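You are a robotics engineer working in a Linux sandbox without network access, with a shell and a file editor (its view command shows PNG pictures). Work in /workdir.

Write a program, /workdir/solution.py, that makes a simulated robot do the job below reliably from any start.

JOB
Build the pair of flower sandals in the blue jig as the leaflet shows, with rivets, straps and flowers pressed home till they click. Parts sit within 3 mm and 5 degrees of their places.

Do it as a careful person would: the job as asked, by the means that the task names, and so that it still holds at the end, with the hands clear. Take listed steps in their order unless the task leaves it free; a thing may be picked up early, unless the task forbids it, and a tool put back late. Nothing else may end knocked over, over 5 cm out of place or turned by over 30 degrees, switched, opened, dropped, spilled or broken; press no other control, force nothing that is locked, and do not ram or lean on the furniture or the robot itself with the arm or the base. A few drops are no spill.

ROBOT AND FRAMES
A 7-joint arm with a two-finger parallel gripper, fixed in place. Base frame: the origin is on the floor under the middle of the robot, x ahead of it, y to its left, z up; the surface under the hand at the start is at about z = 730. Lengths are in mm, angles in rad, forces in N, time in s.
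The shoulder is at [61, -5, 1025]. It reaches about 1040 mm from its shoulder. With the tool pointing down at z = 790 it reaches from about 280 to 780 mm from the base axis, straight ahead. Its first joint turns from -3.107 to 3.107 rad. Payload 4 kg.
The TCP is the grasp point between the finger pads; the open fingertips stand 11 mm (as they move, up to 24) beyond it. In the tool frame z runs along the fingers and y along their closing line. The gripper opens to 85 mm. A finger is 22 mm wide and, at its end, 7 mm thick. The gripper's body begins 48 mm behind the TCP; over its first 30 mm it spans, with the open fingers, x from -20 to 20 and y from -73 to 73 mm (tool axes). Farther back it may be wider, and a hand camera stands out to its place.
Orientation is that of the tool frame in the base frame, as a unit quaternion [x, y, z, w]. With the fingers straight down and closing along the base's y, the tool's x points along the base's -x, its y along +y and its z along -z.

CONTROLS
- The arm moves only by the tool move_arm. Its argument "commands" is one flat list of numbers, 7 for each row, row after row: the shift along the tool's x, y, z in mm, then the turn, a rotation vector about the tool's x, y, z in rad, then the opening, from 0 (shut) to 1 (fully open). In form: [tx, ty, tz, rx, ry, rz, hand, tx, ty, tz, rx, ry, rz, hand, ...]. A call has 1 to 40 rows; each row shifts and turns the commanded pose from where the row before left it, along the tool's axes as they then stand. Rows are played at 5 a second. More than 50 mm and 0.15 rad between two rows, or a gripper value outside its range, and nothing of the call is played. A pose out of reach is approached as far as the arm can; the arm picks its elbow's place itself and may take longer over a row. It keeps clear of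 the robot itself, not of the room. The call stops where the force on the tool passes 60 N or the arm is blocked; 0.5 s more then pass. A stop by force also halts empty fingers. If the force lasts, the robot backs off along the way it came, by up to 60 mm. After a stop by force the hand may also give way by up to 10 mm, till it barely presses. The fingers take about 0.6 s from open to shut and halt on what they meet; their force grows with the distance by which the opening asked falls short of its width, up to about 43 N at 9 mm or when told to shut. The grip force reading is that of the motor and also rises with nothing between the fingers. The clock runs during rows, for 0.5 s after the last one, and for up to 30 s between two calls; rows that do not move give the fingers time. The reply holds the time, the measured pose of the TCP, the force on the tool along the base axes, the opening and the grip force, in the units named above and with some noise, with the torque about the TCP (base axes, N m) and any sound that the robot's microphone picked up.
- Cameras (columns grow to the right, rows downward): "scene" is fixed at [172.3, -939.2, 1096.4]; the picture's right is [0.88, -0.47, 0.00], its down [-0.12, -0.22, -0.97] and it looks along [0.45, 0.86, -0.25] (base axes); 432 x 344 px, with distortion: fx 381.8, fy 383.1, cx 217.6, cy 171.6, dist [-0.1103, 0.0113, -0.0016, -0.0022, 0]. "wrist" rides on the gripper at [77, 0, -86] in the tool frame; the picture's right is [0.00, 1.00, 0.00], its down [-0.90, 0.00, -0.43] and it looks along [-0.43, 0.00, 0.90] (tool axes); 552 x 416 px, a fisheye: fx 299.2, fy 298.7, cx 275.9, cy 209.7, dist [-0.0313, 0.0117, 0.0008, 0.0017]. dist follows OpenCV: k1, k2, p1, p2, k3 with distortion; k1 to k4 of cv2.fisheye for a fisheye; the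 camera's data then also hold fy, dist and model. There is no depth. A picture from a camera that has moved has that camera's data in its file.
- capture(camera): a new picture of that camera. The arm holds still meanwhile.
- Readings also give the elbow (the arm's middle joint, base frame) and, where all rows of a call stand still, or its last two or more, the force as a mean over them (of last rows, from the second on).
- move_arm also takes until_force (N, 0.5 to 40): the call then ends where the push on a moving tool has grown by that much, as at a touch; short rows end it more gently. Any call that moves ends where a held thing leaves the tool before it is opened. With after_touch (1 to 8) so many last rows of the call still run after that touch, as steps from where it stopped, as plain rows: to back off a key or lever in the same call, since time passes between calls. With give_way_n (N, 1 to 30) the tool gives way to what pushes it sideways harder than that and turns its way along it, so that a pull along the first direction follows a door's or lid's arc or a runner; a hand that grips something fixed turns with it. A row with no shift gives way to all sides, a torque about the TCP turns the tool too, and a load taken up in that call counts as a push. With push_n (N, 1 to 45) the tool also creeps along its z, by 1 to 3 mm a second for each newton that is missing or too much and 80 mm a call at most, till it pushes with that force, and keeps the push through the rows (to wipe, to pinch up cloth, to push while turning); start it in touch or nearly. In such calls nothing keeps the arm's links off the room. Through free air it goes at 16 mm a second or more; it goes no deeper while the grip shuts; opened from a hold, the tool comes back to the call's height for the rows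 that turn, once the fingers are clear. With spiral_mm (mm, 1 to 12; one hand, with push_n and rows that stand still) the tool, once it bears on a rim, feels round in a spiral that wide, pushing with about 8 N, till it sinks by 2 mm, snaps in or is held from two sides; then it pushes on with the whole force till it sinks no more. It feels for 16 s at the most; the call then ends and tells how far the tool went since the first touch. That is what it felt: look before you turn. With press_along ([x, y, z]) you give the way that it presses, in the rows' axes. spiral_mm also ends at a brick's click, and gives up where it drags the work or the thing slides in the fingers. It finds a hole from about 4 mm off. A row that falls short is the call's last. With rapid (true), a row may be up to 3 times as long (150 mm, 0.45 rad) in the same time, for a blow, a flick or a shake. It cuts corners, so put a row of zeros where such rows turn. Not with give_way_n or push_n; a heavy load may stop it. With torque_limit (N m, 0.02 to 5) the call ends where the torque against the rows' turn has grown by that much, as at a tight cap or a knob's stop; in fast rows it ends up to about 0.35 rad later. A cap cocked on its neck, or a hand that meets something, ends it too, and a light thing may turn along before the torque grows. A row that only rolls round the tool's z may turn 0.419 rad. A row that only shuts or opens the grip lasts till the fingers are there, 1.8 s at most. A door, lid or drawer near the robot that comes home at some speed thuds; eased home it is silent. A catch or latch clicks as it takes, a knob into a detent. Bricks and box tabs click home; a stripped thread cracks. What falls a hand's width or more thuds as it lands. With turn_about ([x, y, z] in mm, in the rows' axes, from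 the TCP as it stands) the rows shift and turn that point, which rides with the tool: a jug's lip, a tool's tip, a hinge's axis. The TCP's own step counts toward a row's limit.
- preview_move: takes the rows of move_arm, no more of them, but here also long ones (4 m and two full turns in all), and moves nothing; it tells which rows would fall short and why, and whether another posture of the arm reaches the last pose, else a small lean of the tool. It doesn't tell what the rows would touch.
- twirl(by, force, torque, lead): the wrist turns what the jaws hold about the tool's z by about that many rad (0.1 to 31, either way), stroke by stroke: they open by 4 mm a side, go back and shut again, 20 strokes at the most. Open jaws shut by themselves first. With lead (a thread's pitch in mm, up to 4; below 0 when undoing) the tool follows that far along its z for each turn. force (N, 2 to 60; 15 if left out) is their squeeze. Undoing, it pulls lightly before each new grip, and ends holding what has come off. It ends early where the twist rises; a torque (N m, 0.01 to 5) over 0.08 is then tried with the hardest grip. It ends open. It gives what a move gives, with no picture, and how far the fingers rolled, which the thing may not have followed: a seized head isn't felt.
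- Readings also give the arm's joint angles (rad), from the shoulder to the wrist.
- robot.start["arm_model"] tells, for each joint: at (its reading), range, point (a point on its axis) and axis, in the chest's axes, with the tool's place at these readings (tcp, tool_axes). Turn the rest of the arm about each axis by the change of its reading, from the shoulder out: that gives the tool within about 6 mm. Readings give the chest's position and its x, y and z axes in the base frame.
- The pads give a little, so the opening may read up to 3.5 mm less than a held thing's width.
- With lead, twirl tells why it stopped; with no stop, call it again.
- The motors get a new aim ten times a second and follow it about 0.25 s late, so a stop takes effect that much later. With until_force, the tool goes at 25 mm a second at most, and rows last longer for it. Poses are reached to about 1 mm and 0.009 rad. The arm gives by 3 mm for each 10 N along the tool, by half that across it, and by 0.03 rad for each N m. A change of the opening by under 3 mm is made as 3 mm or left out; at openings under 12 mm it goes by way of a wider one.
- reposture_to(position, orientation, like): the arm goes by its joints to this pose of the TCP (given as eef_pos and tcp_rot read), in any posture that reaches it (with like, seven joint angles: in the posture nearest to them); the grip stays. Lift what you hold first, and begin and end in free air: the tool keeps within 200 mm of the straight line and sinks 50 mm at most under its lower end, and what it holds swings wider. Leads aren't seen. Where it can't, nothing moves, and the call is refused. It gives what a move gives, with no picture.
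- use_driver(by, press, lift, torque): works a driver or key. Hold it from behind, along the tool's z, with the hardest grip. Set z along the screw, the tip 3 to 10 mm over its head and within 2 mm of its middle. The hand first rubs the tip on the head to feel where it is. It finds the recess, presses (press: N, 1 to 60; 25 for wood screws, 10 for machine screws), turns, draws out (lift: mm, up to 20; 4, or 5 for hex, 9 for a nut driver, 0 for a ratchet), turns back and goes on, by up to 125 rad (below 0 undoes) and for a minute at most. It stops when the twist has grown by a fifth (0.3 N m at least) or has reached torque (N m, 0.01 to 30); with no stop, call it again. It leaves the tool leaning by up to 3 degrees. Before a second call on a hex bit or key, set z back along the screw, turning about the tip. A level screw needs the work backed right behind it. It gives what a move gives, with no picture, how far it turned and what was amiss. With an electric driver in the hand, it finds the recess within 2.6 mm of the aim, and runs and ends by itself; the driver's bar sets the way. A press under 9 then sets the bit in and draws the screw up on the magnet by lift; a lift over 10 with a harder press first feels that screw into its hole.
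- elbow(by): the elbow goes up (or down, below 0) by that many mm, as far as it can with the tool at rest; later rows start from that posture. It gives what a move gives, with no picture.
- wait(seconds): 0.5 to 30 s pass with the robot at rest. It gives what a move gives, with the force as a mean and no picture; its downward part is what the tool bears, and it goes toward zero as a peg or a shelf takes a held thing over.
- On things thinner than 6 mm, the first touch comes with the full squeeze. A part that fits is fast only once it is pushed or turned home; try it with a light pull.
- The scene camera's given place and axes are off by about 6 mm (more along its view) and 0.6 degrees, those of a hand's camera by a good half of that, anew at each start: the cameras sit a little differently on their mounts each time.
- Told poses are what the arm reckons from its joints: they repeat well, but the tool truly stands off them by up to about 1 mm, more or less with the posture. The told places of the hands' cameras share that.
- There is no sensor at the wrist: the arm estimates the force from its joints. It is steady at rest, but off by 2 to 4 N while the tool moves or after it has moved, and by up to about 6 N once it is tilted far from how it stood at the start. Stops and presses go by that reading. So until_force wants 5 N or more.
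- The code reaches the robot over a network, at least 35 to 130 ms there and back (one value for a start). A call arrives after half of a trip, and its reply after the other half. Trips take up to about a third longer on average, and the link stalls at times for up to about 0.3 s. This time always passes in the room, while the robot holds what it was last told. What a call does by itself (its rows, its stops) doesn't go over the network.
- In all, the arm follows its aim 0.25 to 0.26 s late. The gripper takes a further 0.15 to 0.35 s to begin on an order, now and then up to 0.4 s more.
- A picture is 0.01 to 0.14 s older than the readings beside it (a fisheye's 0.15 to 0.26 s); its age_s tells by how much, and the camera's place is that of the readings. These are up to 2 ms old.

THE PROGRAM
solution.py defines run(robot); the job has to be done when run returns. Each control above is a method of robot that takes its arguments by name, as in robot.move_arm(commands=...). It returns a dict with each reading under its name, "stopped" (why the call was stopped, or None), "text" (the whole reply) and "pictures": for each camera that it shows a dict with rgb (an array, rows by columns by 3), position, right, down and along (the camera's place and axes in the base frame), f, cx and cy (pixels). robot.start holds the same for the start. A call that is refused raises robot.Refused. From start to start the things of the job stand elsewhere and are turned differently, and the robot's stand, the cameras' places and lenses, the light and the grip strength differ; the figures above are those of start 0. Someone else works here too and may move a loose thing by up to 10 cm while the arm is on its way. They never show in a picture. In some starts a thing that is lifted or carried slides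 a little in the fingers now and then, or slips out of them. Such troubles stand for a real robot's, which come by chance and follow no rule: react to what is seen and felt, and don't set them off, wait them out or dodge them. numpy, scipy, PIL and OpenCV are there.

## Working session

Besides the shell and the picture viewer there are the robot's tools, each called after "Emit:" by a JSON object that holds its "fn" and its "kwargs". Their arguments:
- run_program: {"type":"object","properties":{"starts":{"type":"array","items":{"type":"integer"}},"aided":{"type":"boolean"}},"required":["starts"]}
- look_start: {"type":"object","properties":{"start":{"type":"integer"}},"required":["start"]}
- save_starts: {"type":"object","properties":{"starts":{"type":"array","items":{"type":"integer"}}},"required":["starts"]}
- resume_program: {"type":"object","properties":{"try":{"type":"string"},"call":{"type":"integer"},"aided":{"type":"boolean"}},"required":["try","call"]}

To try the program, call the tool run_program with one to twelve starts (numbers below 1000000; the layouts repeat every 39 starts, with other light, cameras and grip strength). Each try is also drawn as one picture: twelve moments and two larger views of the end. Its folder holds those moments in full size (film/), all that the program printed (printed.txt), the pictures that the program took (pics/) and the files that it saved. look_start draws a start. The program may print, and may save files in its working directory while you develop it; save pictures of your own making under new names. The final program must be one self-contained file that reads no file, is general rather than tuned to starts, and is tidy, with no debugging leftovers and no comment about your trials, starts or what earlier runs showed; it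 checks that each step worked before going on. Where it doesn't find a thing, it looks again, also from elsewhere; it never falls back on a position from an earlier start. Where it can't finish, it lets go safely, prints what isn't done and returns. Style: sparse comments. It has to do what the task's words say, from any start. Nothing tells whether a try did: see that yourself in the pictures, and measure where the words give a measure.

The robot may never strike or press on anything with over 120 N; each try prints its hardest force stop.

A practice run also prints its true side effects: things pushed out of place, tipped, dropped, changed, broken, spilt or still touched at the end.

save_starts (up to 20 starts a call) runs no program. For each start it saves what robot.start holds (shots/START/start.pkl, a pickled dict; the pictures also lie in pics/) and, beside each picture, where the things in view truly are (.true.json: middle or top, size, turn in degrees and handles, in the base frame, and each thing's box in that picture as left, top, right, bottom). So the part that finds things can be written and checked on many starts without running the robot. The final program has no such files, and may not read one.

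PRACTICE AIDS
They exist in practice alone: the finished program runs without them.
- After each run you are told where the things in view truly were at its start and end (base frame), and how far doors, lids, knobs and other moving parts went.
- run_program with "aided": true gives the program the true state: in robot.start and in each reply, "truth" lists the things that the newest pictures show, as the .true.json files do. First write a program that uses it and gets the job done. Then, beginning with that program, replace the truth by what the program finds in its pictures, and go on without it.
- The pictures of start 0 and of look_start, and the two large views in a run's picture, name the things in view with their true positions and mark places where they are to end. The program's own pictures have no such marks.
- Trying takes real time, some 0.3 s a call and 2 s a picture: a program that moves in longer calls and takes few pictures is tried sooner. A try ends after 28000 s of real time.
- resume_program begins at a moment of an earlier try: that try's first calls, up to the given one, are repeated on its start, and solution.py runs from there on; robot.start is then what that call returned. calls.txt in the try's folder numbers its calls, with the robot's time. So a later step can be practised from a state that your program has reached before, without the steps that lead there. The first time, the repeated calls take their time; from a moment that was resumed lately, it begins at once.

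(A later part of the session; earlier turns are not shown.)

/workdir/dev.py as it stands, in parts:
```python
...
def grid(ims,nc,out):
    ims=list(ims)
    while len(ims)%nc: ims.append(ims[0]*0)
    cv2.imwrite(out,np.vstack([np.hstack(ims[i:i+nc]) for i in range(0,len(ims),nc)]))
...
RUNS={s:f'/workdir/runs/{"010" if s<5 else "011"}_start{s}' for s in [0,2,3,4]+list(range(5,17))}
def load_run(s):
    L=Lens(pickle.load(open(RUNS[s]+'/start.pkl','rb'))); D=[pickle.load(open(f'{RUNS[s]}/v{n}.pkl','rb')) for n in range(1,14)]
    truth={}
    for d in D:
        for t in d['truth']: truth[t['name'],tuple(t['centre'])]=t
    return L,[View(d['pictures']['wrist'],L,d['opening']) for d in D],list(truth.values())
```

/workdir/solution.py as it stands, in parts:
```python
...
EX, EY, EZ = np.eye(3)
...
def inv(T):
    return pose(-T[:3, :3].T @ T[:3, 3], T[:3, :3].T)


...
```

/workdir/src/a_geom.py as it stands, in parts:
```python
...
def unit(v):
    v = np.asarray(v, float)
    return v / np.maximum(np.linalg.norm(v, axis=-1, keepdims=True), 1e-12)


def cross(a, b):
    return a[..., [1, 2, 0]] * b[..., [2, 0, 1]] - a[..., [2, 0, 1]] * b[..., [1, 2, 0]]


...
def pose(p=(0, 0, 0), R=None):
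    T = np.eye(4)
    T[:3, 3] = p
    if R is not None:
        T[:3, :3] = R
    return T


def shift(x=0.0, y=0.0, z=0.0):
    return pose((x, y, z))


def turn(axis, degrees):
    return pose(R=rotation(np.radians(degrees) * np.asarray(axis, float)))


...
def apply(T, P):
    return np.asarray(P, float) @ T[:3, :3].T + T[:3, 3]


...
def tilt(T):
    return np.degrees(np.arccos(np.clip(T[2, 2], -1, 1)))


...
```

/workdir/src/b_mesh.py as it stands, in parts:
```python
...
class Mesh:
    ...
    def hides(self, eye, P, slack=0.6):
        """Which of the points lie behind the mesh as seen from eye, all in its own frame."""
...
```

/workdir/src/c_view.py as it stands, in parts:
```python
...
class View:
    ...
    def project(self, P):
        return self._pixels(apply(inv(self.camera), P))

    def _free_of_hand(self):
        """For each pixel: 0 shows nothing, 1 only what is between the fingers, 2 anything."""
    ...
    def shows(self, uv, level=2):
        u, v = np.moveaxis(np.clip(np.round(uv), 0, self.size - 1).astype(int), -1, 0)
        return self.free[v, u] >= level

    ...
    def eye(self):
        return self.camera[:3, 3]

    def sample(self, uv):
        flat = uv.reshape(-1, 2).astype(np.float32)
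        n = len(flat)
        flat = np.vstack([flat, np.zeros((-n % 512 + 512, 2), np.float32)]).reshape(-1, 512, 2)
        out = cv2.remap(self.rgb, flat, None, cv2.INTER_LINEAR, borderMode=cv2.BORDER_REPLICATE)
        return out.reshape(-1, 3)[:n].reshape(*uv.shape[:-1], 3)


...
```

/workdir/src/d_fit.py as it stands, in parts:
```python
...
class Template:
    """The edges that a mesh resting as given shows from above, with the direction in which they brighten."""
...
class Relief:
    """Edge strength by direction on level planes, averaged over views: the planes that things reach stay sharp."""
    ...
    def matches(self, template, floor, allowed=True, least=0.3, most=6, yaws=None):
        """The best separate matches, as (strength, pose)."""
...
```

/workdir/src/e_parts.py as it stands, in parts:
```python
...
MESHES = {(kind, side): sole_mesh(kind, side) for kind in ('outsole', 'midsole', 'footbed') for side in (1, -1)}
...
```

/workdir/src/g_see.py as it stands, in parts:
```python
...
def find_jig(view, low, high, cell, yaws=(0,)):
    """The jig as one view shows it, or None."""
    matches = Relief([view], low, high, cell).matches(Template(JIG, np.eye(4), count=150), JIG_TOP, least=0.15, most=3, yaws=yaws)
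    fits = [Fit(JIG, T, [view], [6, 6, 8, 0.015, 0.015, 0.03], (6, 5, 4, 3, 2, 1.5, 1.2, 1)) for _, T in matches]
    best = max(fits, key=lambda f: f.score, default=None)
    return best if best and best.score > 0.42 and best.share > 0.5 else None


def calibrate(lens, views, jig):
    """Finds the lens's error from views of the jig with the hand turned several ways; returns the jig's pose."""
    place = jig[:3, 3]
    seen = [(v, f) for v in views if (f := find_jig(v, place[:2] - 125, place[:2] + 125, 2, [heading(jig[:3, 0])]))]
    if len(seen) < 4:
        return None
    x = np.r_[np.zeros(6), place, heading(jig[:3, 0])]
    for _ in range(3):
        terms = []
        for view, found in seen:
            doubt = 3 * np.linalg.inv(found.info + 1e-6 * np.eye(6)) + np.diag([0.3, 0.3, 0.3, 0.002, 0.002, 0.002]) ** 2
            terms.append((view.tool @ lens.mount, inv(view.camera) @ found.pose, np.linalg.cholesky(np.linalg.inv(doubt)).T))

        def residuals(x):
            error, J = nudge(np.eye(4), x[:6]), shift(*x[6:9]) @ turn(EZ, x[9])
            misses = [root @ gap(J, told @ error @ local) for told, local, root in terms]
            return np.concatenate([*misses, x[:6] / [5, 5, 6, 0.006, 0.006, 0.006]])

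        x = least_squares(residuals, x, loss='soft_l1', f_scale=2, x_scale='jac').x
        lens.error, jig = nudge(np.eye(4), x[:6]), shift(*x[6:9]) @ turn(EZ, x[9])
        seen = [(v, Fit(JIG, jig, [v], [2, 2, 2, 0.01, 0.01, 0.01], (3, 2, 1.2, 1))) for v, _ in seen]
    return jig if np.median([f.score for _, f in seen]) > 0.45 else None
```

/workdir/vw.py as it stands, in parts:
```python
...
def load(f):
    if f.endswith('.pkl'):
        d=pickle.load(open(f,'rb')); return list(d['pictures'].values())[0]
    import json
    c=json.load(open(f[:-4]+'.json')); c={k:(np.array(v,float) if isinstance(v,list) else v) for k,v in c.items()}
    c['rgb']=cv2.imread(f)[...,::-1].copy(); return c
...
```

View /workdir/v/a.png

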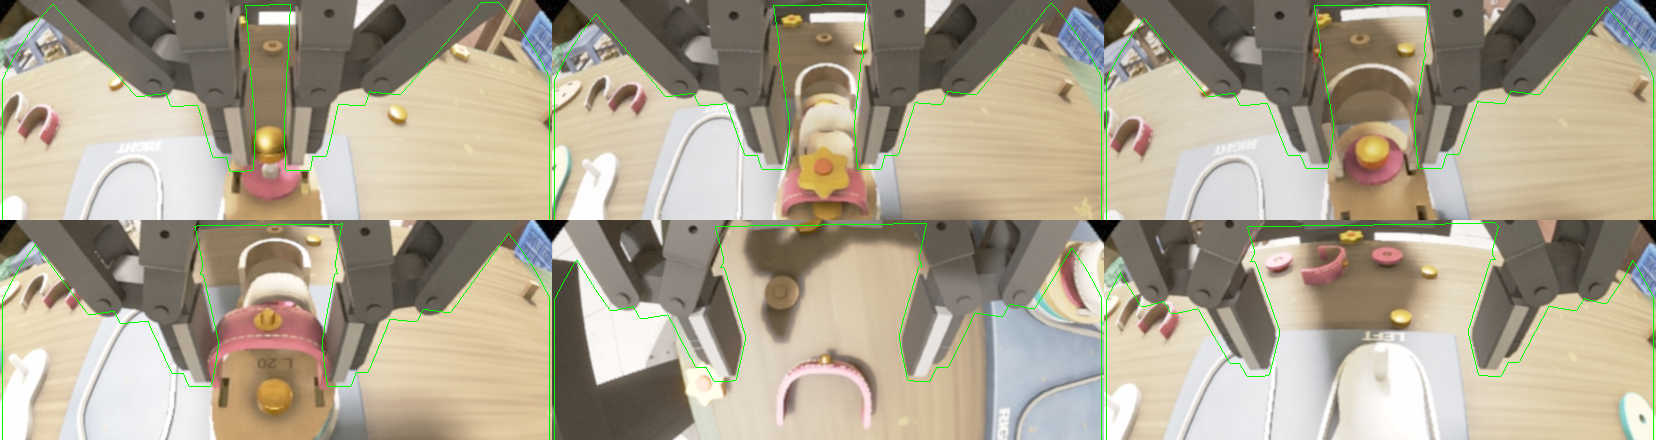

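```bash
cd /workdir && python3 - <<'E'
s=open('src/g_see.py').read()
s=s.replace('''def calibrate(lens, views, jig):
    """Finds the lens's error from views of the jig with the hand turned several ways; returns the jig's pose."""
''','''def calibrate(lens, views, jig):
    """Finds the lens's error from views of the jig, whose height is known; returns the jig's pose."""
''')
s=s.replace("x[:6] / [5, 5, 6, 0.006, 0.006, 0.006]])","x[:6] / [5, 5, 6, 0.006, 0.006, 0.006], [(x[8] - place[2]) / 0.1]])")
s+='''def best_views(views, p, count=3):
    """The views that show the point p best."""
    around = p + 12 * np.vstack([np.eye(3)[:2], -np.eye(3)[:2]])
    merit = [v.shows(v.project(around)).mean() * unit(v.eye - p)[2] / np.linalg.norm(v.eye - p) for v in views]
    order = np.argsort(merit)[::-1][:count]
    return [views[k] for k in order if merit[k] > 0.4 * merit[order[0]]]


def colour_of(mesh, T, views):
    """The green and blue shares, against red, of the part's upper faces; glare only raises them."""
    A, B, C = (apply(T, mesh.V[mesh.tris[:, k]]) for k in range(3))
    area, P = cross(B - A, C - A)[:, 2], (A + B + C) / 3
    total = np.cumsum(np.maximum(area, 0))
    P = P[np.searchsorted(total, (np.arange(40) + 0.5) / 40 * total[-1])]
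    shares = []
    for view in views:
        uv = view.project(P)
        keep = view.shows(uv) & ~mesh.hides(apply(inv(T), view.eye), apply(inv(T), P))
        if keep.sum() > 8:
            rgb = view.sample(uv[keep]) + 1
            shares.append(np.median(rgb[:, 1:] / rgb[:, :1], axis=0))
    return np.min(shares, axis=0) if shares else np.full(2, np.nan)


'''
open('src/g_see.py','w').write(s)
E
cat > t7.py <<'E'
from dev import *
out={}
for s in RUNS:
    L,V,truth=load_run(s)
    f=find_jig(V[0],(380,-300),(920,500),3); f.pose[2,3]=753.1
    J=calibrate(L,V[:5],f.pose); out[s]=(L.error,J)
pickle.dump(out,open('cal.pkl','wb'))
E
python3 t7.py
cat >> dev.py <<'E'
def load_cal(s):
    L,V,truth=load_run(s); L.error,J=pickle.load(open('/workdir/cal.pkl','rb'))[s]
    for v in V: v.free=v._free_of_hand()
    return L,V,truth,J
def tname(k): return {'rivet':'sole rivet','cushion':'heel cushion','flower':'flower button'}.get(k[0]) or {1:'left ',-1:'right ',0:''}[k[1]]+k[0]
E
cat > t8.py <<'E'
from dev import *
def resting(mesh,deg):
    R=turn(EY,-deg); return shift(z=-apply(R,mesh.V)[:,2].min())@R
TP=[]
for k,m in MESHES.items():
    for deg,sym in {'rivet':[(0,1)],'cushion':[(0,1)],'flower':[(0,60)],'heel strap':[(50,360),(0,360)],'instep strap':[(86.5,360),(0,180)],'toe strap':[(86,360),(0,180)]}.get(k[0],[(0,360)]):
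        TP.append((k,deg,Template(m,resting(m,deg),sym,100 if k[1] else 60)))
res={}
for s in map(int,sys.argv[1:]):
    L,V,truth,J=load_cal(s); t=time.time(); c=J[:3,3]
    R=Relief(V[5:],c[:2]+(-290,-560),c[:2]+(150,560),2); C=[]
    for k,deg,tp in TP:
        for a,T in R.matches(tp,c[2]-14+(8 if k[0]=='cushion' else 0),least=.25,most=14 if k[0]=='rivet' else 6): C.append([k,deg,a,T])
    t1=time.time()-t
    for x in C:
        k,deg,a,T=x; m=MESHES[k]; vs=best_views(V[5:],apply(T,m.centre))
        f=Fit(m,T,vs,[4,4,3,.1,.1,.2] if k[0] not in('rivet','cushion') else [4,4,2,.03,.03,.01],(3,2,1.5,1.2)); x+=[f,colour_of(m,f.pose,vs),len(vs)]
    print(s,len(C),'%.1f %.1f'%(t1,time.time()-t)); res[s]=C
    pickle.dump(C,open(f'/tmp/c{s}.pkl','wb'))
E
python3 t8.py 0 2 3 4 5 6 7 8 & python3 t8.py 9 10 11 12 13 14 15 16; wait
cat > t9.py <<'E'
from dev import *
import collections
ST=collections.defaultdict(list); FP=collections.defaultdict(list)
for s in RUNS:
    L,V,truth,J=load_cal(s); C=pickle.load(open(f'/tmp/c{s}.pkl','rb'))
    for t in truth:
        g=[x for x in C if tname(x[0])==t['name'] and np.linalg.norm(apply(x[4].pose,MESHES[x[0]].centre)[:2]-t['centre'][:2])<7]
        if not g: print('miss',s,t['name'],t['centre']-J[:3,3],t['tilt']); continue
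        x=max(g,key=lambda x:x[4].score); ST[x[0][0]].append([x[2],x[4].score,x[4].length,*x[5],np.linalg.norm(apply(x[4].pose,MESHES[x[0]].centre)-t['centre']),abs(tilt(x[4].pose)-t['tilt'])])
for k,v in ST.items(): print(k,len(v)); print(np.nanpercentile(v,[0,10,50,90,100],axis=0).T.round(2).tolist())
E
python3 t9.py
```

```text
9 98 3.9 6.5
10 98 3.7 6.2
11 98 3.5 6.2
12 98 3.5 6.0
13 98 3.6 6.1
14 98 3.4 5.8
15 98 3.4 6.0
16 98 3.5 6.0
0 98 3.6 6.0
2 98 3.6 6.0
3 98 3.6 6.1
4 98 3.5 6.4
5 98 3.6 6.3
6 98 3.7 6.2
7 98 3.5 6.0
8 98 3.4 5.9
outsole 32
[[0.76, 0.78, 0.8, 0.83, 0.83], [0.69, 0.72, 0.76, 0.79, 0.81], [504.23, 510.99, 514.54, 518.35, 520.23], [0.86, 0.94, 0.99, 1.01, 1.04], [0.68, 0.8, 0.94, 1.0, 1.06], [0.41, 0.63, 0.96, 1.71, 2.07], [0.16, 0.49, 0.95, 1.51, 1.89]]
midsole 32
[[0.83, 0.84, 0.86, 0.88, 0.88], [0.75, 0.78, 0.82, 0.86, 0.89], [483.71, 487.39, 489.48, 490.72, 492.33], [0.71, 0.75, 0.9, 0.95, 0.99], [0.27, 0.3, 0.45, 0.59, 0.64], [0.42, 0.78, 1.28, 1.64, 1.69], [0.16, 0.26, 0.61, 0.94, 1.25]]
footbed 32
[[0.66, 0.7, 0.77, 0.82, 0.85], [0.72, 0.8, 0.85, 0.9, 0.92], [596.74, 630.38, 664.74, 695.17, 700.73], [0.71, 0.73, 0.85, 0.93, 0.97], [0.36, 0.39, 0.53, 0.69, 0.73], [0.58, 0.85, 1.03, 1.57, 2.47], [0.13, 0.33, 0.81, 1.13, 1.83]]
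cushion 32
[[0.7, 0.72, 0.78, 0.86, 0.87], [0.77, 0.78, 0.81, 0.85, 0.86], [123.33, 123.65, 125.0, 126.02, 126.64], [0.37, 0.38, 0.43, 0.66, 0.74], [0.38, 0.41, 0.51, 0.8, 0.85], [0.2, 0.45, 0.75, 0.99, 1.17], [0.03, 0.12, 0.3, 0.43, 0.69]]
rivet 64
[[0.64, 0.72, 0.78, 0.82, 0.87], [0.51, 0.67, 0.72, 0.79, 0.81], [54.1, 58.89, 60.67, 61.82, 62.06], [0.63, 0.66, 0.71, 0.76, 0.86], [0.19, 0.2, 0.24, 0.31, 0.41], [0.32, 0.49, 0.84, 1.28, 2.02], [0.13, 0.4, 0.76, 1.13, 1.44]]
toe strap 27
[[0.65, 0.68, 0.71, 0.73, 0.75], [0.63, 0.67, 0.7, 0.72, 0.76], [267.18, 321.06, 332.77, 339.09, 340.77], [0.42, 0.47, 0.52, 0.63, 0.72], [0.4, 0.43, 0.51, 0.65, 0.74], [0.21, 0.49, 0.95, 1.41, 1.64], [0.13, 0.26, 1.06, 2.47, 3.71]]
flower 22
[[0.45, 0.63, 0.72, 0.76, 0.77], [0.44, 0.7, 0.74, 0.78, 0.8], [144.13, 148.21, 150.49, 153.55, 155.89], [0.69, 0.71, 0.77, 0.94, 0.99], [0.17, 0.18, 0.25, 0.69, 0.76], [0.34, 0.6, 0.97, 1.63, 2.15], [0.26, 1.44, 3.01, 4.84, 45.02]]
instep strap 17
[[0.55, 0.66, 0.71, 0.77, 0.8], [0.63, 0.69, 0.74, 0.78, 0.78], [332.68, 343.18, 352.97, 358.59, 360.7], [0.81, 0.91, 0.95, 0.98, 0.99], [0.59, 0.7, 0.86, 0.94, 0.95], [0.21, 0.67, 1.12, 1.44, 1.7], [0.06, 0.14, 0.42, 0.97, 1.71]]
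heel strap 16
[[0.51, 0.58, 0.66, 0.7, 0.74], [0.65, 0.67, 0.73, 0.77, 0.8], [353.25, 359.63, 380.77, 391.19, 396.98], [0.74, 0.78, 0.84, 0.92, 0.94], [0.47, 0.51, 0.61, 0.71, 0.82], [0.23, 0.5, 0.96, 1.86, 1.93], [0.0, 0.08, 0.36, 0.77, 1.83]]
```

```bash
cd /workdir
cat > t10.py <<'E'
from dev import *
ims=[]
for s in (0,7,15):
    L,V,truth,J=load_cal(s); c=J[:3,3]
    x,y=np.meshgrid(np.arange(330,-330,-1.),np.arange(800,-800,-1.),indexing='ij'); P=np.dstack([x+c[0],y+c[1],0*x+733])
    best=np.zeros(x.shape); im=np.zeros((*x.shape,3))
    for v in V:
        uv=v.project(P); r=v.eye-P; w=v.shows(uv)*r[...,2]/np.linalg.norm(r,axis=2)**1.5; m=w>best; im[m]=v.sample(uv)[m]; best=np.maximum(best,w)
    im=np.clip(im,0,255).astype(np.uint8)[...,::-1].copy()
    for k in range(-300,301,50): cv2.line(im,(0,330-k),(15,330-k),(0,0,255)); cv2.line(im,(790,330-k),(810,330-k),(0,0,255)); cv2.putText(im,str(k),(18,334-k),0,.4,(0,0,255))
    for k in range(-700,701,100): cv2.line(im,(800-k,320),(800-k,340),(0,0,255)); cv2.putText(im,str(k),(790-k,315),0,.4,(0,0,255))
    ims.append(im)
grid(ims,1,'v/a.png')
E
python3 t10.py
```

```text
(no output)
```

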